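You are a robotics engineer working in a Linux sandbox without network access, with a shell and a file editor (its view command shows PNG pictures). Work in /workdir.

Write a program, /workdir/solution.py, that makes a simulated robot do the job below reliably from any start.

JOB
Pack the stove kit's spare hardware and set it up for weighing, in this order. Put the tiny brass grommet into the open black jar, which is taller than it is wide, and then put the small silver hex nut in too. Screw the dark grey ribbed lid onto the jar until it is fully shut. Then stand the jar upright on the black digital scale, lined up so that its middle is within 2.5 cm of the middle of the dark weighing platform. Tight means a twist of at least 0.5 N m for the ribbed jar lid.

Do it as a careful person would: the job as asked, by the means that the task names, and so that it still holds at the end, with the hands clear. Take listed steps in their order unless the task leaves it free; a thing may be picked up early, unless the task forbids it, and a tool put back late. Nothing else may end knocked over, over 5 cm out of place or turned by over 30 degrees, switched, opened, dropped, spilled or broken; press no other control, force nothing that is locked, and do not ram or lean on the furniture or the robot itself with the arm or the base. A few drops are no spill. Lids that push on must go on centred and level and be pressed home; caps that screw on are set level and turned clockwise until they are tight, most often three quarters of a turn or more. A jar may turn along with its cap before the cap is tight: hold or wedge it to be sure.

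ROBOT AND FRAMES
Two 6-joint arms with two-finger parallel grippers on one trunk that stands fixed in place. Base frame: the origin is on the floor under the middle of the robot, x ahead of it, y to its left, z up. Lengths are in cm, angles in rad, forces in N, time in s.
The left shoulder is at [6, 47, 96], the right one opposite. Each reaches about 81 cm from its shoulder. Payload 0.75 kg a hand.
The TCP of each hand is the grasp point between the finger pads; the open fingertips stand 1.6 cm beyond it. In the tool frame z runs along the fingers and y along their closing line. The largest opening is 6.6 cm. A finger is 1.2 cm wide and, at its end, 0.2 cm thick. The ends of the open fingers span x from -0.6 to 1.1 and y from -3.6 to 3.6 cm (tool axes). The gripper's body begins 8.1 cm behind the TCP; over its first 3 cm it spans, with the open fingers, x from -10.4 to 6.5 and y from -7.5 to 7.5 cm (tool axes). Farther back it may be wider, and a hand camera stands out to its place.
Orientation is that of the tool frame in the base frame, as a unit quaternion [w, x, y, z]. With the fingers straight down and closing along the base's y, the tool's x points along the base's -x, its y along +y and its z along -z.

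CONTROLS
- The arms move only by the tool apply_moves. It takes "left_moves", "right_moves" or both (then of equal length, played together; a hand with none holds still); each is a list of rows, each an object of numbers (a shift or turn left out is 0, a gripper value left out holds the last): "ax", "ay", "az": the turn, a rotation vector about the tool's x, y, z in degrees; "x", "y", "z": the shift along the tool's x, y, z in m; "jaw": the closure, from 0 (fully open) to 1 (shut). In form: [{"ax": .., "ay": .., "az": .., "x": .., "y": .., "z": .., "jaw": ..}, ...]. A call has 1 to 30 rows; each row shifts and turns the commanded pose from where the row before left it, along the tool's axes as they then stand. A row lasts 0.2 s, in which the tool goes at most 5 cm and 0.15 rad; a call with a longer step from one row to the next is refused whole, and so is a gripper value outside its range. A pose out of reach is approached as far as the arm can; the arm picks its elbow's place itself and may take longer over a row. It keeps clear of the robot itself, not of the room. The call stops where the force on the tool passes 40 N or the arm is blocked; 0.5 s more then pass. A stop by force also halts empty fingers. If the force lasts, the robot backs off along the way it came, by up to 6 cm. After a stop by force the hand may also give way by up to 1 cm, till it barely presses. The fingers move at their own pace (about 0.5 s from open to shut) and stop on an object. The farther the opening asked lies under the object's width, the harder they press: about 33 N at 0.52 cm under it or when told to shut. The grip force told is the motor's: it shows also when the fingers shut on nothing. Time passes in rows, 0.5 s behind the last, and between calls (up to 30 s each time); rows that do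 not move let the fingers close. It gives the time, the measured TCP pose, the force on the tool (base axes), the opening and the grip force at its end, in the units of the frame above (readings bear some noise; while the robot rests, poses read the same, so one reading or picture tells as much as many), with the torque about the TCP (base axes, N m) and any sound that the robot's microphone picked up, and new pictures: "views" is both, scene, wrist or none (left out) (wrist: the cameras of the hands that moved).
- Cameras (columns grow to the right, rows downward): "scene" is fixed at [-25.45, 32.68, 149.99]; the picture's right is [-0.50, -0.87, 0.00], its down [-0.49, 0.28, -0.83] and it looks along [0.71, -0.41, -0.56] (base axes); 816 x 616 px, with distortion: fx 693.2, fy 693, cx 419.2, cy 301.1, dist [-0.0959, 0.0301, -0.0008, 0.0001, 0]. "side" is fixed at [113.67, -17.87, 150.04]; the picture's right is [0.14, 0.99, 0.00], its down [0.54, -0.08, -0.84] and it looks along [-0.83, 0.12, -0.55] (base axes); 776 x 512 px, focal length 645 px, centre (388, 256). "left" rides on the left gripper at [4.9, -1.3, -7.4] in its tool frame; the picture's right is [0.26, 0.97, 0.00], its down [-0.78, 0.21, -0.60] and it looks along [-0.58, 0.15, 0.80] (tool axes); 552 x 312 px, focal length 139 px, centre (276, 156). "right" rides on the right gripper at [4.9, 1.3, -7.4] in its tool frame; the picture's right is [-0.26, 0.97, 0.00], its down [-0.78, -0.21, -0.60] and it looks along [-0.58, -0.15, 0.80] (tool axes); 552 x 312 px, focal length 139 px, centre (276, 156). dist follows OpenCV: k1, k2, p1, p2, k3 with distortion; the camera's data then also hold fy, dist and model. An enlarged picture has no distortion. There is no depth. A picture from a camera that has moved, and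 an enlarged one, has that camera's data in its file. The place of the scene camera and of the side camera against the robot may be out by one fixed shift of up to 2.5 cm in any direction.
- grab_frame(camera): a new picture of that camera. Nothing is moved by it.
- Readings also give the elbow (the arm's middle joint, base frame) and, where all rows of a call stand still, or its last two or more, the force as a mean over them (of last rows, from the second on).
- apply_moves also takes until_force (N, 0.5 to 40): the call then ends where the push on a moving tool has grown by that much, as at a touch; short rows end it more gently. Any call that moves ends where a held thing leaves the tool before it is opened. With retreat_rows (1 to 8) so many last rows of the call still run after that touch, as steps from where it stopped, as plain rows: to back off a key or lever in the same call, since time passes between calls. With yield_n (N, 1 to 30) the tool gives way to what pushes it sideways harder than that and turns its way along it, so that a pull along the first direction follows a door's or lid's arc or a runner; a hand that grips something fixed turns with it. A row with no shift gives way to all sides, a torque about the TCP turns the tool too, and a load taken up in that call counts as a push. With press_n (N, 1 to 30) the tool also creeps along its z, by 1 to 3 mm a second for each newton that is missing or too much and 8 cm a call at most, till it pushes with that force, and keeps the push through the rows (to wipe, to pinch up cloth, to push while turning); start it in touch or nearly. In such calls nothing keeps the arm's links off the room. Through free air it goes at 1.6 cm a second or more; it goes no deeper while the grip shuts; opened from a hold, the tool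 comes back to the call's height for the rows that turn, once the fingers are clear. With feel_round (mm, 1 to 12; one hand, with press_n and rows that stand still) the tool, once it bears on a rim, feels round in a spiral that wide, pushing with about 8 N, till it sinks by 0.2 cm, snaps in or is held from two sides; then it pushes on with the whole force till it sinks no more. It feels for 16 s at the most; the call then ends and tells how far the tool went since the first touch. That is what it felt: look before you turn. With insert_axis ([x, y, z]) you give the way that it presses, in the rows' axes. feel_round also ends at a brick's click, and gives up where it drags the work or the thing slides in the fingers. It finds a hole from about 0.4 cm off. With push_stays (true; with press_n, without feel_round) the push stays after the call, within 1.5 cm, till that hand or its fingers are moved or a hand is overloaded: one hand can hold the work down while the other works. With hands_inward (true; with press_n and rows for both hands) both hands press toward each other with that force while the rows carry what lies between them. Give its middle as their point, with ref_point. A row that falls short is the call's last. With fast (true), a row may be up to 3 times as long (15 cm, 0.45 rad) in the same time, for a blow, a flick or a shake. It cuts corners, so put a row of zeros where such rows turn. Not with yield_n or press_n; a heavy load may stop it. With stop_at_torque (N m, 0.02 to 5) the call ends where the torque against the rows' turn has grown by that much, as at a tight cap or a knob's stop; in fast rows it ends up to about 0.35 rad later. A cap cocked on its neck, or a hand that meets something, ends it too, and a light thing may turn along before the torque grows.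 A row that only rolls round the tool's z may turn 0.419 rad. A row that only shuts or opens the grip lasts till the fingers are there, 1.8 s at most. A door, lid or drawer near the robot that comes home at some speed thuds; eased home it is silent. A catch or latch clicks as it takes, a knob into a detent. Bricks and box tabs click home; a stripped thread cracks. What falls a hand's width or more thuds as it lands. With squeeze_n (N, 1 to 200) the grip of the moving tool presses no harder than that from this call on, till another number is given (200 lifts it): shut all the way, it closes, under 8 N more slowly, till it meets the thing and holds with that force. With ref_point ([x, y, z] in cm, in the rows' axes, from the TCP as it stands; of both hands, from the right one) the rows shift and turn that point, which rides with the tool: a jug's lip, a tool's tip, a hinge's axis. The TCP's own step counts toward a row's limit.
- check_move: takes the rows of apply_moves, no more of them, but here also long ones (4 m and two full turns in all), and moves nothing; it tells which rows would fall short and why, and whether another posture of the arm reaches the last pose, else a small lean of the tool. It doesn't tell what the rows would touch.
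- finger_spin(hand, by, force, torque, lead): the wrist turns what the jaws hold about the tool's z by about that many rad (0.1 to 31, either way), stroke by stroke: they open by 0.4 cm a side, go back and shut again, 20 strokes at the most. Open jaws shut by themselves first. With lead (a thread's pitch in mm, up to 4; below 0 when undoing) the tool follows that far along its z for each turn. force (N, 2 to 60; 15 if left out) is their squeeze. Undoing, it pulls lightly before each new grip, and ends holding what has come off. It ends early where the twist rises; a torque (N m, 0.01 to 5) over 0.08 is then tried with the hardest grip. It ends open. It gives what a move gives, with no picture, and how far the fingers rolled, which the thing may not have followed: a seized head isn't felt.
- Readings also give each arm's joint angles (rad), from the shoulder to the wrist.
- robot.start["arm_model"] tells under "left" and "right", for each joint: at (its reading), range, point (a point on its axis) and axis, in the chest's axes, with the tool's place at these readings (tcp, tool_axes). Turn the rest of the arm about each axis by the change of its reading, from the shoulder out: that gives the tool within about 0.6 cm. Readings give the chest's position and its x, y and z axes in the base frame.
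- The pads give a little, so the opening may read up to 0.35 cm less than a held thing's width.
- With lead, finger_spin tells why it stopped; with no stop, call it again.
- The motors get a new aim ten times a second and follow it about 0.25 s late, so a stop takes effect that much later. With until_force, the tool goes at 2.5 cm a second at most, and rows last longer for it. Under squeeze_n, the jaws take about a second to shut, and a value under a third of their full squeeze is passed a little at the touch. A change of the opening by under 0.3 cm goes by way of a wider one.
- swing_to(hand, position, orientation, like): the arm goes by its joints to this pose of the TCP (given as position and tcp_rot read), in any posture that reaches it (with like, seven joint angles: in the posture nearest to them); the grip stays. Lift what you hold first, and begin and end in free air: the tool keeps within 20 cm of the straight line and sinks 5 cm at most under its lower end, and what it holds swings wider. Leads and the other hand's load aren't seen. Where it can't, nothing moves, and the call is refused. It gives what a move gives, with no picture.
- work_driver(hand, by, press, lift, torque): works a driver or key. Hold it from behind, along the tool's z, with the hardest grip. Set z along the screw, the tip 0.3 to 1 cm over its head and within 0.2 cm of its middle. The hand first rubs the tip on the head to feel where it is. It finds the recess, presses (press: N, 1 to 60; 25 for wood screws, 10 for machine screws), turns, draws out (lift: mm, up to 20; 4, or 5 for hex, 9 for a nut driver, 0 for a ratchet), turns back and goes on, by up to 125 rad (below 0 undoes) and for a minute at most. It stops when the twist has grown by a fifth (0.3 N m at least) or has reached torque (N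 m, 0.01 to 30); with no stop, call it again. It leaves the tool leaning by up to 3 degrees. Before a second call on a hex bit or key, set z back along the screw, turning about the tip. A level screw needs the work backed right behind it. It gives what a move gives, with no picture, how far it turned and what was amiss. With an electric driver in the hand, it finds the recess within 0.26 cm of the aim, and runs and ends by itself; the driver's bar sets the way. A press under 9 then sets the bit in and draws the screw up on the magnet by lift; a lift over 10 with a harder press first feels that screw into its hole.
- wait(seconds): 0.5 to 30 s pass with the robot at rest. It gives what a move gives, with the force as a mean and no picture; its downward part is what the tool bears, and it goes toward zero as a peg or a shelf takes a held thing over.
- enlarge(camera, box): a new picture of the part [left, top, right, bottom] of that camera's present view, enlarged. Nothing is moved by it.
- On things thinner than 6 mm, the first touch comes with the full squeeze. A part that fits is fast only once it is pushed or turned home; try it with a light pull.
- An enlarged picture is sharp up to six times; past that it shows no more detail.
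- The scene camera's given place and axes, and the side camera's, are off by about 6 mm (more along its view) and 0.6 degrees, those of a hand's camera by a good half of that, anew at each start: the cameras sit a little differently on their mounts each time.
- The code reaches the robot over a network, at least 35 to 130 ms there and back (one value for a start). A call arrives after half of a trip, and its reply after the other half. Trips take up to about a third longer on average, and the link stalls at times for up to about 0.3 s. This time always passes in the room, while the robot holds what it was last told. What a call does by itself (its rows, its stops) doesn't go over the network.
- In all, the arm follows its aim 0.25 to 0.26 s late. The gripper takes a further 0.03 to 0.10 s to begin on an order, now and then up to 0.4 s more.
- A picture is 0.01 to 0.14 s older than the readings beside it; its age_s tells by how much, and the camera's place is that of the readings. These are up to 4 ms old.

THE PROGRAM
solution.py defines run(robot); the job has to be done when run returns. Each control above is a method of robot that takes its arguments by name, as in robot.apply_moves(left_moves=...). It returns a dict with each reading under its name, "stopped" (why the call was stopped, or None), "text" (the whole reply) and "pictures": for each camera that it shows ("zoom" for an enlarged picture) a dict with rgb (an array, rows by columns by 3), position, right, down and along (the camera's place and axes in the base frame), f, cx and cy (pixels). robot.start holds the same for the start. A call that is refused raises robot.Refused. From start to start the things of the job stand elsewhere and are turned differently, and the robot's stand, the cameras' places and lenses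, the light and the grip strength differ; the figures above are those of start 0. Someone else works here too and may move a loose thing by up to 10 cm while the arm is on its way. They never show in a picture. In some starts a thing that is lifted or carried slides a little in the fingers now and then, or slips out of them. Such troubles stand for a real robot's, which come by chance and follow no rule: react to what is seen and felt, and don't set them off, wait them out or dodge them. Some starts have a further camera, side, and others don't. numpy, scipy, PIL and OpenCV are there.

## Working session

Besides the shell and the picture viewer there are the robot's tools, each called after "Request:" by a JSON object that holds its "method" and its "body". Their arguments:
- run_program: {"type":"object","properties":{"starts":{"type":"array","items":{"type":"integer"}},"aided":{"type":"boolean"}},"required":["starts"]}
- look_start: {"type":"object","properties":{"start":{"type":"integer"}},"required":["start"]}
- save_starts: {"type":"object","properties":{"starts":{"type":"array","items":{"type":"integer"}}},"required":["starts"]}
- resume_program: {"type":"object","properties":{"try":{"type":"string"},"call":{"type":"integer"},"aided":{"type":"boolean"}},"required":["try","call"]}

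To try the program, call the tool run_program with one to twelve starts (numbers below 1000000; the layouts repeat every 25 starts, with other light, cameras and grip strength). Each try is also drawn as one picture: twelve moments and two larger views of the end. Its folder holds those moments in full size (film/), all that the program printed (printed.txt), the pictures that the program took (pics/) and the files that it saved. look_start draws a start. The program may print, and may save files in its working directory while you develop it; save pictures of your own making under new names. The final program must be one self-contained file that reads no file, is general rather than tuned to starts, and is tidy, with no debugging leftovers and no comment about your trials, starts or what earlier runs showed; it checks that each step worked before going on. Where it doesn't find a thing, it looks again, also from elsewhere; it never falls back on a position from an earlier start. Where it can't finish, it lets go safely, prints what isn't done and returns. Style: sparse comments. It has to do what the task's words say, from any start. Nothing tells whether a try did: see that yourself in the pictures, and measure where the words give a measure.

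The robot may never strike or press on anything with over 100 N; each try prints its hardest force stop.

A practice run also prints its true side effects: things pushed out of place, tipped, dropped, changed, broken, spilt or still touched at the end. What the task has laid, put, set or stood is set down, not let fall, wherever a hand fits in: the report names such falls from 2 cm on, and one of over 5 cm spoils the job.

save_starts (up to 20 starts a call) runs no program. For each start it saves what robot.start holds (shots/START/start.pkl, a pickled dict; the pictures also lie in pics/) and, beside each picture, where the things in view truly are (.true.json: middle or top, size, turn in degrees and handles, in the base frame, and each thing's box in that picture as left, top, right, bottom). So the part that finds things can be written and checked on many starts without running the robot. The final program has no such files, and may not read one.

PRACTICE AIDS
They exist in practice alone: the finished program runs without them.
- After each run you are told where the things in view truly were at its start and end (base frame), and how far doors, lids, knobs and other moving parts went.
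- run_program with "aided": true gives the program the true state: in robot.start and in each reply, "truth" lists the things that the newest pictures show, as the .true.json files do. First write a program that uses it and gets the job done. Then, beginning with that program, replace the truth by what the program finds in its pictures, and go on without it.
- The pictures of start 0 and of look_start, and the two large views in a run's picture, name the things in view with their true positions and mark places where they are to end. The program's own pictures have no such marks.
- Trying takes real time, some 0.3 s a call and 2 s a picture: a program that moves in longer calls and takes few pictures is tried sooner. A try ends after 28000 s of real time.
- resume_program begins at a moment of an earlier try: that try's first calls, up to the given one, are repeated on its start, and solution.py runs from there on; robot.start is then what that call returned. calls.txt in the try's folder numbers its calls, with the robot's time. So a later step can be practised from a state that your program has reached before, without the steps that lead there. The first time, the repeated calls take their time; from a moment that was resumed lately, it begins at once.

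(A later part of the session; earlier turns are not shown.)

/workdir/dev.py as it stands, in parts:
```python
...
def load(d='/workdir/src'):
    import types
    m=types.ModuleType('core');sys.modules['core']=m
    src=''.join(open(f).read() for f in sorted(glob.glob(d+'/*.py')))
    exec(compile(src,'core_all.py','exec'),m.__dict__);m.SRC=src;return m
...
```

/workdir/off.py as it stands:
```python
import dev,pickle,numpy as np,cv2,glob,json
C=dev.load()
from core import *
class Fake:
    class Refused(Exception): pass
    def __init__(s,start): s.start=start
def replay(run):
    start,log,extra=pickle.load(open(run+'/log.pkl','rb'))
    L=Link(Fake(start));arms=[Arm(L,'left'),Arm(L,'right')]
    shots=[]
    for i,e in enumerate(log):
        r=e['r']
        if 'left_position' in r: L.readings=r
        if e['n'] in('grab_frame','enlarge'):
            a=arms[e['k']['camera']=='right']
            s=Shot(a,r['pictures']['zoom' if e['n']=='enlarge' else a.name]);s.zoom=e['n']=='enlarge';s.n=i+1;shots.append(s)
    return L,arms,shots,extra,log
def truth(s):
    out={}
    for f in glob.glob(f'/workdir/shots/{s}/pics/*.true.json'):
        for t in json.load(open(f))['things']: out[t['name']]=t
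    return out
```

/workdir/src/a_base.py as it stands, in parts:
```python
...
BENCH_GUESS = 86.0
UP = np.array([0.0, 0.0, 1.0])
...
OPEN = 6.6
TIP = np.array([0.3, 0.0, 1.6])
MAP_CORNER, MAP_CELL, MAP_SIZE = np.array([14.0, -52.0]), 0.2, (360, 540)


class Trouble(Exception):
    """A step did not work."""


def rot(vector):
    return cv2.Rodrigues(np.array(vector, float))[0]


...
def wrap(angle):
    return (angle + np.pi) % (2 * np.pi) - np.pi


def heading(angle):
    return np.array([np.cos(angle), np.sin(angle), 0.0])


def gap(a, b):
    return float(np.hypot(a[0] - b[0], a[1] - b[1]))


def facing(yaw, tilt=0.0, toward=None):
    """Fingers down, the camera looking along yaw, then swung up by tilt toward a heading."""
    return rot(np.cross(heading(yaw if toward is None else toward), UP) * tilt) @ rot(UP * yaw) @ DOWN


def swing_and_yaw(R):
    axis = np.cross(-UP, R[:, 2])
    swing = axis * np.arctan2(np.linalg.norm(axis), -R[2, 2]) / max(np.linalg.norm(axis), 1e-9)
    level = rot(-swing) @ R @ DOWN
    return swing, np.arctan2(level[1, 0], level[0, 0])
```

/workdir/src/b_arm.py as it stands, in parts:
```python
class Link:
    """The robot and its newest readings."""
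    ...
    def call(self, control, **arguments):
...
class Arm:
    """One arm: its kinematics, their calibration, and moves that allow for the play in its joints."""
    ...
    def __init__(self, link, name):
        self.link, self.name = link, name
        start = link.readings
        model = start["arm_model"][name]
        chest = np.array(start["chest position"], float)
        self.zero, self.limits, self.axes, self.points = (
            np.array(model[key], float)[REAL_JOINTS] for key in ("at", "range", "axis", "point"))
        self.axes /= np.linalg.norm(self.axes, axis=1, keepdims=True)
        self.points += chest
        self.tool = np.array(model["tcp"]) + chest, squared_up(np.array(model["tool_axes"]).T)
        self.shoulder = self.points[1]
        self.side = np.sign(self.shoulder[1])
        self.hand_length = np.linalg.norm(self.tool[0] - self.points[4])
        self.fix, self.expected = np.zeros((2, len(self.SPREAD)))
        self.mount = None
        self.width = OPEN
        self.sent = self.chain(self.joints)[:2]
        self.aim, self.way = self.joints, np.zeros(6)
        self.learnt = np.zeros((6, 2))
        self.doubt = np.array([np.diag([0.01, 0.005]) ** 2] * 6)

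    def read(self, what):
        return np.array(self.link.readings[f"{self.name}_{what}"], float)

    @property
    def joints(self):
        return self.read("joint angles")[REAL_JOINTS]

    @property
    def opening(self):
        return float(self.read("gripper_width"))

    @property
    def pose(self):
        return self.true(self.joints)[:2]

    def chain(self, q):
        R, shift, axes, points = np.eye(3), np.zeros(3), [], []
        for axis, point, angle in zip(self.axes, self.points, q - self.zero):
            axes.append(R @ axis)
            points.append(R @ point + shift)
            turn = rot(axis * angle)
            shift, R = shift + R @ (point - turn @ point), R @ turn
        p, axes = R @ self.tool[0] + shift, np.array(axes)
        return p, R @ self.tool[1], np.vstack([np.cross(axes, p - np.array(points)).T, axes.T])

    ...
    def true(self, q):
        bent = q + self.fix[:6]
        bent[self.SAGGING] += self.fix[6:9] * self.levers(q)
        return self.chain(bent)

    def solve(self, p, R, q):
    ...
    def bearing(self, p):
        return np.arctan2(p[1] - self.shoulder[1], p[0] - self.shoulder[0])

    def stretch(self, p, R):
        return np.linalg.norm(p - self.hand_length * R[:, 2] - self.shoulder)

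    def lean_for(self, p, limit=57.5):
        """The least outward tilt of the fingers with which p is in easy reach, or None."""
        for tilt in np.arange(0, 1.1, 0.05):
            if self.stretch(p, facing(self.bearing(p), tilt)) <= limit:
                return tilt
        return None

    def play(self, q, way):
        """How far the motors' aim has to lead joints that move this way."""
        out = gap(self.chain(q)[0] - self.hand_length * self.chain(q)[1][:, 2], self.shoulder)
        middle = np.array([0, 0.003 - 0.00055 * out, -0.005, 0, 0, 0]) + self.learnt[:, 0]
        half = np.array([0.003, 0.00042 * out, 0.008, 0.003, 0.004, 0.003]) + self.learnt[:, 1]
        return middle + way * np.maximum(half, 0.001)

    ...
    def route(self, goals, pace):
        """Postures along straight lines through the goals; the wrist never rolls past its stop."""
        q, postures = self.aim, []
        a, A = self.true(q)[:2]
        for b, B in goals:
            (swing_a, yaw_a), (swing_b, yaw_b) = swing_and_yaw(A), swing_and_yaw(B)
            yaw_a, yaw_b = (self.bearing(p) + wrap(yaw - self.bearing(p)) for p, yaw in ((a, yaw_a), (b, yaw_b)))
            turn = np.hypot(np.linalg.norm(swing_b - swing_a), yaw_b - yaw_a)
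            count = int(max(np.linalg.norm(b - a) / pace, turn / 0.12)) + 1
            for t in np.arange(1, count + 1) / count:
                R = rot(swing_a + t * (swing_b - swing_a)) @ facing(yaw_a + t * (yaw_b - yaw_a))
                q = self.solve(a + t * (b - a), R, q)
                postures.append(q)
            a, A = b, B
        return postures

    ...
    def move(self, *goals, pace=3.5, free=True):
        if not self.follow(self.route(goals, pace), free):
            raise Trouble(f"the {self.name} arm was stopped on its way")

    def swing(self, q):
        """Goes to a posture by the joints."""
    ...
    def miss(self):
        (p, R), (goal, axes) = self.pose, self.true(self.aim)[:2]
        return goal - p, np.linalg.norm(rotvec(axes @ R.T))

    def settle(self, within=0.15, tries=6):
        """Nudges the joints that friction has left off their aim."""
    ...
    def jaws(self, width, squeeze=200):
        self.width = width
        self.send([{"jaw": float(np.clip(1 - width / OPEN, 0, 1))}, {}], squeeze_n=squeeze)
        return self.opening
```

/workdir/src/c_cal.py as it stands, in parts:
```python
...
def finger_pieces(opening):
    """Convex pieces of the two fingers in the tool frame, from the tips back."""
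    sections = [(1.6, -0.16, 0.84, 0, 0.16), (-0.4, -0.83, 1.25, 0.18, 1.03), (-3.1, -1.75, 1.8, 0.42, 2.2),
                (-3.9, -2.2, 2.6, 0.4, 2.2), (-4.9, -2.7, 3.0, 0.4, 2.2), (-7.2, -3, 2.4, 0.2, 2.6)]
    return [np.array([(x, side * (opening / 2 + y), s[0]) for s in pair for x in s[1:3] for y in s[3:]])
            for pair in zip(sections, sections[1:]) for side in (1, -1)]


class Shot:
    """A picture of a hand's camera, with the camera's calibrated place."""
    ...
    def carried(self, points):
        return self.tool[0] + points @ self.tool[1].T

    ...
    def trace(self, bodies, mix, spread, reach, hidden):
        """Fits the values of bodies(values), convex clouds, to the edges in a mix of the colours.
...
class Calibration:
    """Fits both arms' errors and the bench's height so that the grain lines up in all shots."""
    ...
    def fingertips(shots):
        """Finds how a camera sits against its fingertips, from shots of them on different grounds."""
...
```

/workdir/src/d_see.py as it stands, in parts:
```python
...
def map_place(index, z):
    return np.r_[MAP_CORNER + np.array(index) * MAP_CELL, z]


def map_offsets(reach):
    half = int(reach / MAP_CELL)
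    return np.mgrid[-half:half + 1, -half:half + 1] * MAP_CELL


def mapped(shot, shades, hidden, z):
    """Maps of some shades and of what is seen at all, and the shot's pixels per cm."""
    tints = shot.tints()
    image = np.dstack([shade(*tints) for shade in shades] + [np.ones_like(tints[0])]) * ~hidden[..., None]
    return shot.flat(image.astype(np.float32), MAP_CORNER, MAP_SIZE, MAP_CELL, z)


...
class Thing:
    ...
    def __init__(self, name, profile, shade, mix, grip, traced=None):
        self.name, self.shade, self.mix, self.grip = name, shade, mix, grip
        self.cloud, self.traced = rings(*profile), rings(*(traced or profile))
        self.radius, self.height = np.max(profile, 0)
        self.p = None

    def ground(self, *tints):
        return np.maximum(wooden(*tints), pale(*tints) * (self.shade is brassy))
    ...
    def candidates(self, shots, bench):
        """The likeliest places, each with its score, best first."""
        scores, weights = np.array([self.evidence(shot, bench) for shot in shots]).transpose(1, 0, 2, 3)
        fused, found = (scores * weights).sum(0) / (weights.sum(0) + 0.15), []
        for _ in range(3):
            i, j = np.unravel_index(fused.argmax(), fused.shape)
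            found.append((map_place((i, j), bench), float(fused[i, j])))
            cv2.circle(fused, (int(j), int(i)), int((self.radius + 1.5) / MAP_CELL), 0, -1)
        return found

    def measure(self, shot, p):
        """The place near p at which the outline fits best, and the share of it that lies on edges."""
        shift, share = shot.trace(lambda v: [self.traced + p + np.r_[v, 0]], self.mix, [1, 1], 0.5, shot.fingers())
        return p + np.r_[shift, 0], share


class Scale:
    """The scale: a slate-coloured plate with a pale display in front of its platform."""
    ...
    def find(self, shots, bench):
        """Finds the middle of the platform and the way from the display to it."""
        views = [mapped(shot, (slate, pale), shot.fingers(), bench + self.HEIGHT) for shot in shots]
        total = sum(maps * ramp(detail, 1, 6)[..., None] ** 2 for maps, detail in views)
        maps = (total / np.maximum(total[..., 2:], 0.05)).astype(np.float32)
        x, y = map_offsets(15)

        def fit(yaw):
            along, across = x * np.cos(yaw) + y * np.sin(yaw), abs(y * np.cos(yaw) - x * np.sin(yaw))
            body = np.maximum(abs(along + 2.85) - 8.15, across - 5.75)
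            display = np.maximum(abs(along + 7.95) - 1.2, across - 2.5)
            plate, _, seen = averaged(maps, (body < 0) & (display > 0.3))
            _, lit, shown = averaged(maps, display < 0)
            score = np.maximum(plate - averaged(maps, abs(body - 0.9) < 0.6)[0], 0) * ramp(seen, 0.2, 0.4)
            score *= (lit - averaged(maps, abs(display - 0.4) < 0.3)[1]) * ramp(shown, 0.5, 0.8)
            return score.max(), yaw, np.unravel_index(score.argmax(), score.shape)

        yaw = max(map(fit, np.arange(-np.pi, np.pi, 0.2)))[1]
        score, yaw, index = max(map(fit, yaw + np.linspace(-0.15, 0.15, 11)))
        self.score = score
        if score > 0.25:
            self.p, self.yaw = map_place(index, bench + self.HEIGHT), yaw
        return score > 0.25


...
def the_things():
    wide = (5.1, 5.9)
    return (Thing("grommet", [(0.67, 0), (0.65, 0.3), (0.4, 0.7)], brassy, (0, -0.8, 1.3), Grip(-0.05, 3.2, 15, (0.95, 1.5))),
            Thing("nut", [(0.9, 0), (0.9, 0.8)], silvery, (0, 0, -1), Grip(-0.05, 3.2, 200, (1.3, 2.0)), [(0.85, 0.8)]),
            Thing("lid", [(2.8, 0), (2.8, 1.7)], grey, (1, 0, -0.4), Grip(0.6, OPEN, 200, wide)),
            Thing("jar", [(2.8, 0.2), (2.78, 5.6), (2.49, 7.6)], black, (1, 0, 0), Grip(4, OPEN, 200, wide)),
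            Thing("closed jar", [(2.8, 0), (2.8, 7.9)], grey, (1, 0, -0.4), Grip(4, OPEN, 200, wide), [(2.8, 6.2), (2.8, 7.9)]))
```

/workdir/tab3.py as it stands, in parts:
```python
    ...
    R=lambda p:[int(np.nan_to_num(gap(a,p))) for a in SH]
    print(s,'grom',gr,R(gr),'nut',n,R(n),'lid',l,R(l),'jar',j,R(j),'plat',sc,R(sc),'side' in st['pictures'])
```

```bash
cd /workdir && cat > t16.py <<'E'
from off import *
st=pickle.load(open('shots/0/start.pkl','rb'));L=Link(Fake(st));a=Arm(L,'left')
for h in (5,11):
  print('h',h)
  for t in (0,20,30,35,40,45,50,60,72):
    row=[]
    for r in (25,30,35,40,45,50,55,60,63,66,70,73,76):
        b=-.6;p=a.shoulder+r*heading(b);p[2]=86+h
        try:
            q=a.solve(p,facing(b,np.radians(t)),np.array([b,0,1.5,0,.3,0]));row.append('%5.2f/%2d'%(q[4],a.stretch(p,facing(b,np.radians(t)))))
        except Trouble: row.append('   --   ')
    print('%2d'%t,*row)
E
python3 t16.py
```

```text
h 5
 0  1.02/29  1.04/33  1.07/38  1.13/42  1.21/47  1.32/52  1.49/57    --       --       --       --       --       --   
20  0.66/22  0.63/26  0.63/31  0.67/35  0.72/40  0.80/45  0.90/50  1.04/54  1.16/57  1.42/60    --       --       --   
30  0.46/19  0.40/23  0.39/27  0.42/32  0.46/37  0.53/41  0.62/46  0.73/51  0.82/54  0.93/57    --       --       --   
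35  0.35/17  0.28/21  0.27/26  0.28/30  0.33/35  0.39/40  0.47/45  0.58/49  0.66/52  0.76/55  0.97/59    --       --   
40  0.24/15  0.15/20  0.13/24  0.15/29  0.19/33  0.25/38  0.33/43  0.43/48  0.51/51  0.60/54  0.76/58    --       --   
45  0.11/14  0.01/18 -0.01/22  0.01/27  0.05/32  0.11/37  0.19/41  0.29/46  0.36/49  0.44/52  0.58/56  0.76/59    --   
50 -0.03/12 -0.14/16 -0.16/21 -0.14/25 -0.10/30 -0.04/35  0.04/40  0.14/45  0.21/48  0.29/51  0.41/55  0.55/58    --   
60    --       --       --       --    -0.40/28 -0.33/33 -0.25/38 -0.15/42 -0.08/45 -0.01/48    --     0.22/55  0.37/58
72    --       --       --       --       --    -0.70/31 -0.60/36 -0.49/41 -0.42/44 -0.35/47 -0.24/51 -0.14/54 -0.01/57
h 11
 0  1.25/32  1.25/36  1.27/40  1.32/45  1.39/49  1.50/54  1.70/58    --       --       --       --       --       --   
20  0.92/26  0.87/30  0.85/34  0.87/38  0.91/42  0.97/47  1.07/52  1.22/56  1.37/59    --       --       --       --   
30  0.74/23  0.66/27  0.63/30  0.63/35  0.66/39  0.71/44  0.79/48  0.90/53  0.99/56  1.13/58    --       --       --   
35  0.65/22  0.55/25  0.51/29  0.51/33  0.53/37  0.58/42  0.65/46  0.75/51  0.82/54  0.93/57    --       --       --   
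40  0.55/20  0.44/23  0.39/27  0.38/31  0.40/36  0.44/40  0.51/45  0.60/49  0.67/52  0.76/55  0.96/59    --       --   
45  0.45/18  0.32/21  0.26/25  0.25/29  0.26/34  0.30/38  0.36/43  0.45/48  0.52/51  0.60/54  0.75/57    --       --   
50  0.34/16  0.20/20  0.13/24  0.11/28  0.12/32  0.16/37  0.22/42  0.30/46  0.37/49  0.44/52  0.57/56  0.73/59    --   
60  0.09/13 -0.09/16 -0.17/20 -0.19/25 -0.17/29 -0.13/34 -0.07/39 -0.00/44  0.07/47  0.14/49  0.25/53  0.36/56  0.54/59
72    --       --       --       --       --    -0.49/31 -0.42/36 -0.34/41 -0.28/44 -0.21/47 -0.11/51    --       --   
```

```bash
cd /workdir && cat > t17.py <<'E'
from off import *
st=pickle.load(open('shots/0/start.pkl','rb'));L=Link(Fake(st));a=Arm(L,'right')
b=1.1
for r in (53,56,60,65,70,73):
  for back,h,t in ((12,16,88),(10,14,80),(7,6.5,72),(0,4.5,72)):
        R=facing(b,np.radians(t));p=a.shoulder+(r-back)*heading(b);p[2]=86+h;p=p-R@TIP
        try:
            q=a.solve(p,R,np.array([b,0,2,0,-.5,0]));print(r,back,h,t,q,round(a.stretch(p,R),1),'wrist',p-20*R[:,2])
        except Trouble as e: print(r,back,h,t,e)
E
python3 t17.py; grep -n "swing\|# q" runs/011_start22/out.txt | cut -c1-250
```

```text
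53 12 16 88 [ 1.1  -0.17  2.64  0.   -0.86 -0.  ] 20.7 wrist [ 14.81 -29.69 103.05]
53 10 14 80 [ 1.1  -0.13  2.55  0.   -0.67 -0.  ] 23.2 wrist [ 15.88 -27.59 104.05]
53 7 6.5 72 [ 1.1   0.13  2.46  0.   -0.7  -0.  ] 25.8 wrist [ 17.59 -24.23  99.46]
53 0 4.5 72 [ 1.1   0.34  2.2   0.   -0.66 -0.  ] 32.6 wrist [ 20.76 -17.99  97.46]
56 12 16 88 [ 1.1  -0.08  2.54  0.   -0.85 -0.  ] 23.5 wrist [ 16.17 -27.02 103.05]
56 10 14 80 [ 1.1  -0.05  2.45  0.   -0.66 -0.  ] 26.1 wrist [ 17.24 -24.92 104.05]
56 7 6.5 72 [ 1.1   0.2   2.35  0.   -0.66 -0.  ] 28.8 wrist [ 18.95 -21.56  99.46]
56 0 4.5 72 [ 1.1   0.4   2.08  0.   -0.6  -0.  ] 35.6 wrist [ 22.13 -15.32  97.46]
60 12 16 88 [ 1.1   0.03  2.4   0.   -0.82 -0.  ] 27.4 wrist [ 17.99 -23.45 103.05]
60 10 14 80 [ 1.1   0.06  2.31  0.   -0.62 -0.  ] 29.9 wrist [ 19.05 -21.35 104.05]
60 7 6.5 72 [ 1.1   0.28  2.2   0.   -0.59 -0.  ] 32.8 wrist [ 20.76 -17.99  99.46]
60 0 4.5 72 [ 1.1   0.49  1.91  0.   -0.52 -0.  ] 39.6 wrist [ 23.94 -11.75  97.46]
65 12 16 88 [ 1.1   0.16  2.22  0.   -0.77 -0.  ] 32.2 wrist [ 20.25 -19.   103.05]
65 10 14 80 [ 1.1   0.19  2.12  0.   -0.56 -0.  ] 34.7 wrist [ 21.32 -16.89 104.05]
65 7 6.5 72 [ 1.1   0.4   1.99  0.   -0.5  -0.  ] 37.7 wrist [ 23.03 -13.54  99.46]
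65 0 4.5 72 [ 1.1   0.61  1.68  0.   -0.4  -0.  ] 44.6 wrist [26.21 -7.3  97.46]
70 12 16 88 [ 1.1   0.28  2.02  0.   -0.7  -0.  ] 37.1 wrist [ 22.52 -14.54 103.05]
70 10 14 80 [ 1.1   0.32  1.91  0.   -0.49 -0.  ] 39.6 wrist [ 23.59 -12.44 104.05]
70 7 6.5 72 [ 1.1   0.51  1.77  0.   -0.4  -0.  ] 42.7 wrist [25.3  -9.08 99.46]
70 0 4.5 72 [ 1.1   0.74  1.42  0.   -0.27 -0.  ] 49.6 wrist [28.48 -2.84 97.46]
73 12 16 88 [ 1.1   0.36  1.89  0.   -0.65 -0.  ] 40.1 wrist [ 23.88 -11.87 103.05]
73 10 14 80 [ 1.1   0.4   1.78  0.   -0.44 -0.  ] 42.6 wrist [ 24.95  -9.77 104.05]
73 7 6.5 72 [ 1.1   0.59  1.63  0.   -0.33 -0.  ] 45.7 wrist [26.66 -6.41 99.46]
73 0 4.5 72 [ 1.1   0.83  1.24  0.   -0.18 -0.  ] 52.6 wrist [29.84 -0.17 97.46]
8:# q [ 1.18  0.36  1.86  0.01 -0.37 -0.02] [ 1.18  0.28  1.89  0.01  0.13 -0.02]
9:157 187.8 swing r 0  [28.68, 7.35, 98.65] F [-5.6, -14.9, 2.0] M 0.07 w 6.62 0.0
```

```bash
cd /workdir && cp -r src src_old && cat > src/e_job.py <<'E'


def hand_points(opening):
    """Points on the fingers, and on the rail, camera and body of a hand, in the tool frame."""
    steps = np.linspace(0, 1, 4)[:, None, None]
    fingers = [(piece[:4] + steps * (piece[4:] - piece[:4])).reshape(-1, 3) for piece in finger_pieces(opening)]
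    boxes = [((-3, 2.5), (-7.5, 7.5), (-10.3, -7.3)), ((4.4, 6.8), (-2.7, 2.7), (-9.1, -6.7)),
             ((-10.4, -3), (-2.1, 2.1), (-16, -10))]
    body = [np.stack(np.meshgrid(*(np.linspace(*span, 5) for span in box)), -1).reshape(-1, 3) for box in boxes]
    return np.vstack(fingers), np.vstack(body)


class Load:
    """A held thing: where it came from, and how it sits in the tool frame."""

    def __init__(self, thing, p, R):
        self.thing, self.origin = thing, thing.p
        self.axes = R.T
        self.middle = R.T @ (thing.p + thing.height / 2 * UP - p) * [1, 0, 1]

    def pose(self, arm, place):
        """The hand's pose that has the thing upright with its foot at a place."""
        R = rot(UP * (arm.bearing(place) - arm.bearing(self.origin))) @ self.axes.T
        return place + self.thing.height / 2 * UP - R @ self.middle, R

    def remeasure(self, shot):
        """Finds how the thing now sits between the fingers."""
        centred = self.thing.traced - self.thing.height / 2 * UP

        def seat(v):
            return self.middle + v[:3], rot([0, v[3], 0]) @ self.axes

        values, share = shot.trace(lambda v: [shot.carried(seat(v)[0] + centred @ seat(v)[1].T)], self.thing.mix,
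                                   [0.3, 0.1, 0.3, 0.1], 0.6, shot.fingers())
        if share > 0.5:
            self.middle, self.axes = seat(values)
        return share > 0.5


class Hands:
    """Looking at, picking up and setting down the things on the bench."""

    # x, y, height over the bench, outward tilt and roll of the left hand; the right one mirrors them.
    VIEWS = [(38, 32, 24, 0.1, 0), (43, 16, 24, 0.25, 0), (50, 10, 19, 0.6, 0), (35, 3, 18, 0.15, 0),
             (32, 12, 16, 0, 1.7), (32, 24, 22, 0, 2.8), (28, 26, 14, -0.15, 0.3), (34, 20, 16, 0, -1.7)]
    TRAVEL, REACH = 13.0, 58.2

    def __init__(self, robot):
        self.link = Link(robot)
        self.arms = [Arm(self.link, "left"), Arm(self.link, "right")]
        self.bench, self.shots, self.loose = BENCH_GUESS, [], []

    def other(self, arm):
        return self.arms[1 - self.arms.index(arm)]

    def nearest(self, p):
        return min(self.arms, key=lambda arm: arm.distance(p))

    def shot(self, arm):
        return Shot(arm, self.link.call("grab_frame", camera=arm.name)["pictures"][arm.name])

    def close_up(self, shot, cloud, margin):
        size = np.array(shot.rgb.shape[1::-1])
        pixels = shot.pixels(cloud)
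        low, high = pixels.min(0), pixels.max(0)
        span = size * np.clip(margin * ((high - low) / size).max(), 1 / 6, 1)
        corner = np.clip((low + high - span) / 2, 0, size - span)
        box = [int(v) for v in np.r_[corner, corner + span]]
        return Shot(shot.arm, self.link.call("enlarge", camera=shot.arm.name, box=box)["pictures"]["zoom"])

    def in_reach(self, arm, p, R):
        """The pose with its fingers swung outward as far as its reach needs."""
        for _ in range(30):
            if arm.stretch(p, R) <= self.REACH:
                break
            R = rot(np.cross(heading(arm.bearing(p)), UP) * 0.03) @ R
        return p, R

    def rise(self, arm):
        p, R = arm.goal
        if p[2] < self.bench + self.TRAVEL - 0.5:
            arm.move(self.in_reach(arm, np.r_[p[:2], self.bench + self.TRAVEL], R), free=False)

    def park(self, arm):
        p = np.array([26, 36 * arm.side, self.bench + 24])
        if np.linalg.norm(arm.goal[0] - p) > 3:
            self.rise(arm)
            arm.move((p, facing(arm.bearing(p))))

    def travel(self, arm, p, R):
        """Goes to a pose over the tops of the things."""
        self.park(self.other(arm))
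        if gap(arm.goal[0], p) > 2.5:
            self.rise(arm)
            arm.move(self.in_reach(arm, np.r_[p[:2], max(p[2], self.bench + self.TRAVEL)], R), (p, R))
        else:
            arm.move((p, R), pace=1.5, free=False)

    def view(self, arm, x, y, height, tilt, roll):
        p = np.array([x, y * (1 if arm.side > 0 else -0.8), self.bench + height])
        self.park(self.other(arm))
        self.rise(arm)
        arm.move((p, facing(arm.bearing(p) + roll * arm.side, tilt, arm.bearing(p))))

    def calibrate(self):
        calibration = Calibration(self.arms)
        for arm in self.arms:
            arm.fix, arm.expected = np.zeros((2, len(Arm.SPREAD)))
            arm.jaws(OPEN)
        for arm in self.arms:
            tips = []
            for index, view in enumerate(self.VIEWS):
                self.view(arm, *view)
                shot = self.shot(arm)
                calibration.shots.append(shot)
                if index in (0, 3, 6, 7):
                    tips.append(self.close_up(shot, shot.carried(np.vstack(finger_pieces(OPEN)[:2])), 1.5))
            if not calibration.fingertips(tips):
                raise Trouble("the fingertips weren't seen")
        for shot in calibration.shots:
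            shot.place()
        if not calibration.fit():
            raise Trouble("the pictures of the bench don't agree")
        self.bench, self.shots = calibration.z, calibration.shots

    def spot(self, arm, thing, within=14):
        """Looks for a thing from where the hand is and measures its place; notes big things that were moved."""
        shot = self.shot(arm)
        for other in self.loose:
            if other is not thing and other.radius > 2:
                p, score = other.candidates([shot], self.bench)[0]
                if score > 0.6 and 1.5 < gap(p, other.p) < 14:
                    other.p = p
        for p, score in thing.candidates([shot], self.bench):
            if score > thing.least_score and gap(p, thing.p) < within:
                p, share = thing.measure(self.close_up(shot, thing.cloud + p, 1.8), p)
                if share > 0.55:
                    thing.p = p
                    return True
        return False

    def search(self, thing):
        """Looks for a thing from further back, and then all over the bench."""
        first = self.nearest(thing.p)
        first = self.other(first) if self.other(first).load else first
        R = facing(first.bearing(thing.p))
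        self.travel(first, *self.in_reach(first, thing.p + 6 * R[:, 0] + 19 * UP, R))
        if self.spot(first, thing):
            return
        for arm in (first, self.other(first)):
            for view in self.VIEWS:
                self.view(arm, *view)
                if self.spot(arm, thing, np.inf):
                    return
        raise Lost(f"the {thing.name} wasn't found")

    def hover(self, arm, thing, plan):
        """Measures a thing from a planned pose above it, and follows it if it has been moved."""
        start = thing.p
        for _ in range(4):
            before = thing.p
            self.travel(arm, *self.in_reach(arm, *plan()))
            if not self.spot(arm, thing):
                self.search(thing)
            elif gap(before, thing.p) < 1.2:
                return
            if arm.distance(thing.p) > max(arm.distance(start) + 2, 53):
                break
        raise Trouble(f"the {thing.name} isn't where it was")

    def grip_pose(self, place, R, height, across=TIP[0]):
        """The pose that has the fingertips round an upright axis at place, their lowest edge at this height."""
        p = place - R @ [across, 0, TIP[2]]
        p[2] = place[2] + height - (finger_pieces(0)[0] @ R.T)[:, 2].min()
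        return p, R

    def clearance(self, thing, p, R):
        """The hand's least distance from the bench and from the other things on it."""
        fingers, body = (p + points @ R.T for points in hand_points(thing.grip.opening))
        points = np.vstack([fingers, body])
        return min([body[:, 2].min() - self.bench] + [
            np.maximum(np.linalg.norm((points - other.p)[:, :2], axis=1) - other.radius,
                       points[:, 2] - self.bench - other.height).min() for other in self.loose if other is not thing])

    def lean_for(self, arm, place, height, roll=0.0):
        """The hand's orientation with the least tilt about its closing line that reaches a place, or None."""
        for tilt in np.arange(0, 1, 0.02) * np.sign(np.cos(roll)):
            R = facing(arm.bearing(place) + roll, tilt)
            if arm.stretch(*self.grip_pose(place, R, height)) <= self.REACH:
                return R
        return None

    def plan_grip(self, arm, thing):
        """The orientation for a grip from above that keeps the hand clearest of the other things."""
        plans = []
        for roll in np.arange(-2.4, 2.41, 0.2):
            R = self.lean_for(arm, thing.p, thing.grip.height + 1.5, roll)
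            if R is not None:
                room = self.clearance(thing, *self.grip_pose(thing.p, R, thing.grip.height))
                plans.append((min(room, 1.5) - 0.2 * abs(roll) + 3 * (-R[2, 2] - 1), R))
        if not plans:
            raise Trouble(f"the {thing.name} is out of reach")
        return max(plans, key=lambda plan: plan[0])[1]

    def pick(self, arm, thing, orient=None):
        grip, orient = thing.grip, orient or (lambda: self.plan_grip(arm, thing))
        arm.jaws(OPEN)
        self.hover(arm, thing, lambda: self.grip_pose(thing.p, orient(), max(9.5, thing.height + 3)))
        p, R = self.grip_pose(thing.p, orient(), grip.height, TIP[0] if thing.radius < 2 else 0.1)
        arm.jaws(grip.opening)
        above = self.in_reach(arm, p + (thing.height - grip.height + 0.7) * UP, R)
        arm.move(self.in_reach(arm, np.r_[p[:2], arm.goal[0][2]], R), above, pace=2)
        arm.settle(0.12)
        arm.move((p, R), pace=0.8, free=False)
        if arm.miss()[0][2] < -0.55:
            raise Trouble(f"the fingers didn't get down beside the {thing.name}")
        if thing.radius > 2:
            arm.settle(0.15, 3)
        arm.jaws(0, grip.squeeze)
        if not grip.width[0] < arm.opening < grip.width[1]:
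            raise Trouble(f"the {thing.name} wasn't gripped well")
        arm.load = Load(thing, *arm.pose)
        self.loose.remove(thing)
        arm.move((p + 1.2 * UP, R), pace=1, free=False)
        self.check_load(arm)

    def check_load(self, arm):
        thing = arm.load.thing
        if not thing.grip.width[0] - 0.15 < arm.opening < thing.grip.width[1]:
            raise Trouble(f"the {thing.name} has slipped")

    def let_go(self, arm, opening):
        """Opens the fingers and counts what they held as standing under them."""
        load, arm.load = arm.load, None
        if load:
            p, R = arm.pose
            load.thing.p = np.r_[(p + R @ load.middle)[:2], self.bench]
            self.loose.append(load.thing)
        arm.jaws(opening)

    def carry(self, arm, *places):
        """Carries the load low over the bench, along these places."""
        load, (p, R) = arm.load, arm.goal
        foot = p + R @ load.middle - load.thing.height / 2 * UP
        path = np.vstack([np.linspace(a, b, 20) for a, b in zip((foot,) + places, places)])
        passed = [other.height for other in self.loose
                  if min(gap(other.p, point) for point in path) < other.radius + load.thing.radius + 3]
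        z = max(max([place[2] for place in places] + [self.bench + height for height in passed]) + 1.2, foot[2])
        arm.move(*(self.in_reach(arm, *load.pose(arm, np.r_[place[:2], z])) for place in (foot,) + places), pace=2.5)
        self.check_load(arm)

    def set_down(self, arm, place):
        """Lowers the load till it stands, lets go and draws the fingers up off it."""
        thing = arm.load.thing
        p, R = arm.load.pose(arm, place)
        arm.move((p + 0.8 * UP, R), pace=1.2, free=False)
        arm.settle(0.2, 3)
        for depth in np.arange(-0.3, 1.3, 0.3):
            arm.move((p - depth * UP, R), pace=0.5, free=False)
            self.check_load(arm)
            if arm.miss()[0][2] < -0.3:
                break
        self.let_go(arm, thing.grip.opening)
        arm.move(self.in_reach(arm, p + (thing.height - thing.grip.height + 1.5) * UP, R), pace=1.2, free=False)

    def free_place(self, thing, suits):
        """The nearest place that suits, on bare wood and well clear of the other things."""
        bare = np.max([mapped(shot, [wooden], shot.fingers(), self.bench)[0][..., 0] for shot in self.shots], 0)
        disc = np.hypot(*map_offsets(6)) < thing.radius + 2.5
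        share = cv2.filter2D(bare, -1, disc / disc.sum())[::3, ::3]
        places = sorted((map_place(3 * index, self.bench) for index in np.argwhere(share > 0.95)),
                        key=lambda p: gap(p, thing.p))
        for p in places:
            if suits(p) and all(gap(p, other.p) > thing.radius + other.radius + 3.5
                                for other in self.loose if other is not thing):
                return p
        raise Trouble(f"there is no free place for the {thing.name}")

    def bring(self, thing, beyond):
        """Moves a thing, if it has to be, to where beyond(place) isn't over zero."""
        if beyond(thing.p) > 0:
            arm = self.nearest(thing.p)
            place = self.free_place(thing, lambda p: beyond(p) < -2.5 and arm.distance(p) < max(arm.distance(thing.p), 54))
            self.pick(arm, thing)
            self.carry(arm, place)
            self.set_down(arm, place)

    def recover(self):
        """Puts back what a hand still holds, and takes the hands up out of the way."""
        for arm in self.arms:
            if arm.load and arm.opening > 0.6:
                self.carry(arm, arm.load.origin)
                self.set_down(arm, arm.load.origin)
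            elif arm.load or arm.width < 1:
                self.let_go(arm, 3.2 if arm.opening < 3 else OPEN)
            self.rise(arm)
E
cat > src/f_run.py <<'E'


class Job(Hands):
    """The steps of the job."""

    # Heights over the bench of the lid's lower edge as it rests on the thread, and of the turning fingertips.
    SEAT, TURNING = 6.4, 7.1
    # Twist in N m, read from the wrist's motor, at which the lid is taken to be tight.
    TIGHT = 0.85

    def __init__(self, robot):
        super().__init__(robot)
        self.grommet, self.nut, self.lid, self.jar, self.closed = the_things()
        self.scale = Scale()

    def survey(self):
        self.calibrate()
        self.loose = [self.grommet, self.nut, self.lid, self.jar]
        for thing in self.loose:
            thing.p = thing.candidates(self.shots, self.bench)[0][0]
        if not self.scale.find(self.shots, self.bench):
            raise Trouble("the scale wasn't found")

    def over_jar(self, arm, height, roll=0.0):
        """Measures the jar's mouth with the camera straight above it."""
        def plan():
            R = facing(arm.bearing(self.jar.p) + roll)
            return self.grip_pose(self.jar.p - 4.3 * R[:, 0], R, height)

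        self.hover(arm, self.jar, plan)

    def put_in(self, part):
        jar = self.jar
        self.bring(jar, lambda p: self.nearest(p).distance(p) - 57)
        arm = self.nearest(jar.p)
        self.bring(part, lambda p: arm.distance(p) - 67)
        self.pick(arm, part)
        try:
            self.over_jar(arm, 11)
            p, R = self.grip_pose(jar.p, self.lean_for(arm, jar.p, jar.height + 0.8), jar.height + 0.8)
            arm.move(self.in_reach(arm, p + 1.5 * UP, R), (p, R), pace=2)
            arm.settle(0.1)
            self.check_load(arm)
            arm.move((p + 2.6 * R[:, 2], R), pace=0.7, free=False)
        except Trouble:
            if arm.opening > 0.6 or gap(arm.pose[0], jar.p) > 2:
                raise
        if arm.opening > 0.6 and arm.miss()[0][2] < -0.8:
            raise Trouble("the fingers didn't get into the jar")
        self.let_go(arm, arm.opening + 0.45)
        self.loose.remove(part)
        p, R = arm.goal
        arm.move(self.in_reach(arm, p - 4 * R[:, 2], R), pace=1, free=False)
        self.over_jar(arm, 14)
        if self.spot(arm, part):
            self.loose.append(part)
            raise Trouble(f"the {part.name} lies beside the jar")

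    def off_both_hands(self, p):
        """How far a place is from where one hand can turn the lid while the other holds the jar."""
        near, far = sorted(arm.distance(p) for arm in self.arms)
        return max(near - 53, far - 72.5)

    def lid_tilt(self, arm, R):
        """Measures the lid on the jar from above: notes its place and gives its tilt."""
        lid, jar = self.lid, self.jar
        arm.move(self.in_reach(arm, *self.grip_pose(jar.p, R, 10, 0)), pace=1.5, free=False)
        middle, centred = jar.p + (self.SEAT + lid.height / 2) * UP, lid.cloud - lid.height / 2 * UP
        shot = self.close_up(self.shot(arm), middle + centred, 1.6)
        values, share = shot.trace(lambda v: [middle + v[:3] + centred @ rot([v[3], v[4], 0]).T], lid.mix,
                                   [0.5, 0.5, 0.3, 0.15, 0.15], 0.8, shot.fingers())
        if share < 0.5:
            raise Trouble("the lid isn't seen on the jar")
        jar.p = jar.p + np.r_[values[:2], 0]
        return np.hypot(*values[3:])

    def set_lid(self):
        lid, jar = self.lid, self.jar
        self.bring(jar, self.off_both_hands)
        arm = self.nearest(jar.p)
        self.bring(lid, lambda p: arm.distance(p) - 62)
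        self.pick(arm, lid)
        load = arm.load
        self.over_jar(arm, 12, wrap(swing_and_yaw(load.axes.T)[1] - arm.bearing(load.origin)))
        if self.off_both_hands(jar.p) > 1:
            raise Trouble("the jar has been moved away")
        shot = self.shot(arm)
        if not load.remeasure(self.close_up(shot, shot.carried(load.middle + (lid.cloud - lid.height / 2 * UP) @ load.axes.T), 1.3)):
            raise Trouble("the lid isn't seen between the fingers")
        p, R = load.pose(arm, jar.p + (jar.height + 0.4) * UP)
        arm.move(self.in_reach(arm, p + 2 * UP, R), (p, R), pace=1.5)
        arm.settle(0.06)
        self.check_load(arm)
        arm.move(load.pose(arm, jar.p + (self.SEAT - 0.1) * UP), pace=0.4, free=False)
        if arm.miss()[0][2] < -0.7:
            raise Trouble("the lid didn't go down over the neck")
        self.let_go(arm, OPEN)
        self.loose.remove(lid)
        if self.lid_tilt(arm, R) > 0.12:
            raise Trouble("the lid sits askew")

    def holding_pose(self, holder, place, back, height, tilt=1.257):
        R = facing(holder.bearing(place), tilt)
        return place - R @ TIP - back * heading(holder.bearing(place)) + height * UP, R

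    def hold_jar(self, holder):
        """Takes the jar from the side, low enough to leave the lid free."""
        place = self.jar.p
        start = self.holding_pose(holder, place, 12, 16, 1.53)
        holder.jaws(OPEN)
        holder.swing(holder.solve(*start, np.array([holder.bearing(place), 0.1, 2.2, 0, -0.7, 0])))
        holder.move(self.holding_pose(holder, place, 6.5, 6), pace=2.5)
        holder.settle(0.2, 3)
        shot = self.close_up(self.shot(holder), self.closed.cloud + place, 1.4)
        shift, share = shot.trace(lambda v: [self.closed.cloud + place + v], self.jar.mix, [0.4] * 3, 0.9, shot.fingers())
        if share < 0.3:
            raise Trouble("the holding hand doesn't see the jar")
        place = place + shift
        holder.move(self.holding_pose(holder, place, 3.5, 4.6), pace=1.5)
        holder.settle(0.15, 4)
        holder.move(self.holding_pose(holder, place, -0.1, 4.6), pace=1.2, free=False)
        holder.settle(0.2, 2)
        if not self.jar.grip.width[0] < holder.jaws(0) < self.jar.grip.width[1]:
            raise Trouble("the jar isn't held")

    def leave_jar(self, holder, parked):
        holder.jaws(OPEN)
        if np.abs(holder.joints - parked).max() > 0.2:
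            p, R = holder.goal
            place = np.r_[p[:2], self.bench]
            holder.move((p - 5 * heading(holder.bearing(p)) + UP, R), pace=1.5, free=False)
            holder.move(self.holding_pose(holder, place, 10, 16, 1.53), pace=2.5)
            holder.swing(parked)

    def turn_lid(self, arm, yaw):
        """Turns the lid clockwise, stroke by stroke, till it is tight; gives the angle that it took."""
        own, turned = arm.bearing(self.jar.p), 0.0
        roll = np.clip(wrap(yaw - own), -2.25, 2.25)

        def pose(angle, height):
            return self.grip_pose(self.jar.p, facing(own + roll + angle), height, 0)

        while turned < 14:
            arm.move(pose(0.6, max(self.TURNING + 0.3, arm.goal[0][2] - self.bench - TIP[2])), pose(0.6, self.TURNING), pace=1.2)
            arm.settle(0.15, 3)
            if not self.lid.grip.width[0] < arm.jaws(0) < self.lid.grip.width[1]:
                raise Trouble("the lid wasn't gripped for turning")
            twist = 0.0
            for angle in np.linspace(0.4, -0.6, 6):
                arm.move(pose(angle, self.TURNING - 0.3), pace=1, free=False)
                before, twist, turned = twist, arm.read("moment")[2], turned + 0.2
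                if twist > self.TIGHT or min(before, twist) > 0.8 * self.TIGHT:
                    arm.move(pose(angle + 0.08, self.TURNING - 0.1), free=False)
                    return turned
            arm.jaws(OPEN)
        raise Trouble("the lid turns without getting tight")

    def tighten(self):
        arm = self.nearest(self.jar.p)
        holder = self.other(arm)
        self.park(holder)
        parked, R = holder.aim, facing(holder.bearing(self.jar.p))
        arm.move(self.in_reach(arm, *self.grip_pose(self.jar.p, R, 10, 0)))
        try:
            self.hold_jar(holder)
            self.lid_tilt(arm, R)
            turned = self.turn_lid(arm, holder.bearing(self.jar.p))
        finally:
            arm.jaws(OPEN)
            arm.move(self.in_reach(arm, *self.grip_pose(self.jar.p, arm.goal[1], 10, 0)), pace=1.2, free=False)
            self.leave_jar(holder, parked)
        if self.lid_tilt(arm, R) > 0.1 or turned < 2:
            raise Trouble("the lid has jammed askew")
        self.closed.p, self.loose = self.jar.p, [self.closed]

    def weigh(self):
        jar, scale = self.closed, self.scale
        arm = self.nearest(scale.p)
        self.bring(jar, lambda p: arm.distance(p) - max(arm.distance(scale.p), 60))

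        def orient():
            R = self.lean_for(arm, scale.p, jar.grip.height + 1.2)
            if R is None:
                raise Trouble("the scale is out of reach")
            return rot(UP * (arm.bearing(jar.p) - arm.bearing(scale.p))) @ R

        self.pick(arm, jar, orient)
        self.carry(arm, scale.p - 15 * heading(scale.yaw))
        if not scale.find([self.shot(arm)], self.bench):
            raise Trouble("the scale isn't where it was")
        self.carry(arm, scale.p - 15 * heading(scale.yaw), scale.p)
        self.set_down(arm, scale.p)
        self.rise(arm)
        shot = self.shot(arm)
        self.close_up(shot, jar.cloud + scale.p, 2)
        scale.find([shot], self.bench)


def attempt(job, step):
    for _ in range(5):
        try:
            step()
            return True
        except Trouble as trouble:
            print(f"Trouble: {trouble}.")
            for _ in range(3):
                try:
                    job.recover()
                    break
                except Trouble as further:
                    print(f"Trouble: {further}.")
            if isinstance(trouble, Lost):
                break
    return False


def run(robot):
    job = Job(robot)
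    steps = [("looking over the bench", job.survey),
             ("putting the grommet into the jar", lambda: job.put_in(job.grommet)),
             ("putting the nut into the jar", lambda: job.put_in(job.nut)),
             ("setting the lid on", job.set_lid),
             ("screwing the lid tight", job.tighten),
             ("standing the jar on the scale", job.weigh)]
    while steps and attempt(job, steps[0][1]):
        steps.pop(0)
    attempt(job, lambda: [job.park(arm) for arm in job.arms])
    print("Not done: " + "; ".join(name for name, _ in steps) + "." if steps else "The job is done.")
E
python3 - <<'E'
p='/workdir/src/a_base.py';s=open(p).read()
s=s.replace('''    """A step did not work."""
''','''    """A step did not work."""


class Lost(Trouble):
    """A thing is nowhere to be seen."""
''')
open(p,'w').write(s)
p='/workdir/src/b_arm.py';s=open(p).read()
s=s.replace("        self.mount = None\n","        self.mount = self.load = None\n")
s=s.replace('''    def chain(self, q):''','''    @property
    def goal(self):
        return self.true(self.aim)[:2]

    def chain(self, q):''')
a=s.index("    def lean_for");b=s.index("    def play")
s=s[:a]+s[b:]
s=s.replace('''    def stretch(self''','''    def distance(self, p):
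        return gap(self.shoulder, p)

    def stretch(self''')
s=s.replace("a, A = self.true(q)[:2]","a, A = self.goal").replace("self.pose, self.true(self.aim)[:2]","self.pose, self.goal")
open(p,'w').write(s)
p='/workdir/src/d_see.py';s=open(p).read()
s=s.replace("        self.p = None\n\n    def ground","        self.least_score = 0.15 if shade is brassy else 0.35\n        self.p = None\n\n    def ground")
s=s.replace("        for _ in range(3):\n            i, j","        fused[int((FURTHEST - MAP_CORNER[0]) / MAP_CELL):] = 0\n        for _ in range(3):\n            i, j")
s=s.replace("        self.score = score\n","")
open(p,'w').write(s)
p='/workdir/src/a_base.py';s=open(p).read()
s=s.replace("(360, 540)\n","(360, 540)\nFURTHEST = 68.0\n")
open(p,'w').write(s)
E
cat > dev.py <<'E'
import pickle,time,sys,glob,os,numpy as np,traceback
np.set_printoptions(precision=2,suppress=True,linewidth=220)
def load(d='/workdir/src'):
    import types
    m=types.ModuleType('core');sys.modules['core']=m
    src=''.join(open(f).read() for f in sorted(glob.glob(d+'/*.py')))
    exec(compile(src,'core_all.py','exec'),m.__dict__);m.SRC=src;return m
class Spy:
    def __init__(s,robot):
        s._r=robot;s.start=robot.start;s.Refused=robot.Refused;s.log=[];s.base=0;s.out=open('out.txt','w',buffering=1);s.truth={}
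    def note(s,*a): print('#',*[round(float(x),3) if isinstance(x,(float,np.floating)) else x for x in a],file=s.out)
    def __getattr__(s,n):
        def f(**k):
            try: r=getattr(s._r,n)(**k)
            except s.Refused as e: print('REFUSED',n,e,file=s.out);raise
            s.log.append(dict(n=n,k=k,r=r))
            h='left' if 'left_moves' in k or k.get('hand')=='left' else 'right'
            if 'left_position' in r:
                ex=[l for l in r['text'].split('\n') if not l.startswith(('left_','right_','chest','time_s','left joints','right joints'))]
                o={a:b for a,b in k.items() if 'moves' not in a and a not in('position','orientation','like','hand','squeeze_n')}
                print(s.base+len(s.log),r['time_s'],n[:5],h[0],len(k.get(h+'_moves',[])),o or '',r[h+'_position'],'F',r[h+'_ft_force'],'M',r[h+'_moment'][2],'w',r[h+'_gripper_width'],r[h+'_grip_force'],*(['!!']+ex if ex else []),file=s.out)
            elif 'truth' in r and n=='grab_frame':
                T=r['truth'];T=T.get('things',T) if isinstance(T,dict) else T
                print(s.base+len(s.log),'truth',*[(t['name'][-4:],t['centre'],t['yaw'],t['tilt']) for t in T if t['name'] in('ribbed jar lid','black parts jar','nut','brass grommet')],file=s.out)
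            return r
        return f
    def save(s,**extra): pickle.dump((s.start,s.log,extra),open('log.pkl','wb'))
def checkpoint(job,name):
    spy=job.link.robot;rd=job.link.readings;job.link.robot=None;job.link.readings=None
    spy.note('CHECKPOINT',name,'call',spy.base+len(spy.log),'time',rd['time_s'])
    pickle.dump((job,spy.base+len(spy.log),rd),open('cp_%s.pkl'%name,'wb'));job.link.robot=spy;job.link.readings=rd
def restore(spy,path):
    job,n,rd=pickle.load(open(path,'rb'));spy.base=n;job.link.robot=spy
    job.link.readings=spy.start if 'left_position' in spy.start else rd
    return job
def instrument(C,spy):
    def brief(x):
        if isinstance(x,(C.Arm,C.Thing)): return x.name
        if isinstance(x,np.ndarray): return str(x) if x.ndim==1 else 'R(yaw %.2f tilt %.2f)'%(C.swing_and_yaw(x)[1],np.linalg.norm(C.swing_and_yaw(x)[0])) if x.shape==(3,3) else ''
        if isinstance(x,(float,np.floating)): return '%.3f'%x
        if isinstance(x,(tuple,list)): return '('+' '.join(map(brief,x))+')'
        return str(x) if isinstance(x,(int,bool,str,np.bool_)) else ''
    def after(cls,name,say):
        f=getattr(cls,name)
        def g(self,*a,**k):
            r=f(self,*a,**k);say(self,a,r);return r
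        setattr(cls,name,g)
    def before(cls,name):
        f=getattr(cls,name)
        def g(self,*a,**k):
            spy.note('>>',name,*map(brief,a));return f(self,*a,**k)
        setattr(cls,name,g)
    after(C.Shot,'trace',lambda s,a,r:spy.note('trace',spy.base+len(spy.log),np.array2string(r[0],precision=3),r[1]))
    after(C.Thing,'candidates',lambda s,a,r:spy.note('cand',s.name,*['%s %.2f'%(p[:2],c) for p,c in r[:2]]))
    after(C.Scale,'find',lambda s,a,r:spy.note('scale',r,s.p,s.yaw))
    after(C.Arm,'move',lambda s,a,r:spy.note('  miss',*s.miss(),'h',s.pose[0][2]-spy.job.bench,'q5',s.joints[4]))
    after(C.Arm,'settle',lambda s,a,r:spy.note('  settled',r,*s.miss()))
    for n in [n for n,f in vars(C.Job).items() if callable(f) and n[0]!='_' and n not in('holding_pose','off_both_hands')]+['pick','search','carry','set_down','recover','bring']: before(C.Job,n)
    def say(*a): print(*a);spy.note('PRINT',*a)
    C.print=say
def run(robot,resume=None,skip=0,hook=None):
    C=load();spy=Spy(robot);instrument(C,spy);t0=time.time()
    open('core_all.py','w').write(C.SRC)
    Job=C.Job;count=[0];attempt=C.attempt
    def make(robot):
        C.Job=Job;spy.job=restore(spy,resume) if resume else Job(robot);return spy.job
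    C.Job=make
    def att(job,step):
        count[0]+=1
        if count[0]<=skip: return True
        ok=attempt(job,step)
        if ok and count[0]<7: checkpoint(job,str(count[0]))
        return ok
    C.attempt=att
    if hook: hook(C,spy)
    try: C.run(spy)
    except Exception: traceback.print_exc(file=spy.out);traceback.print_exc()
    finally:
        spy.note('real',time.time()-t0);spy.save(fix=[a.fix for a in spy.job.arms],z=spy.job.bench)
E
cat > solution.py <<'E'
import sys; sys.path.insert(0,'/workdir')
import dev
def run(robot): dev.run(robot)
E
python3 -c "
import dev;C=dev.load()"; python3 -m pyflakes --version
```

```text
python3.13: No module named pyflakes
```

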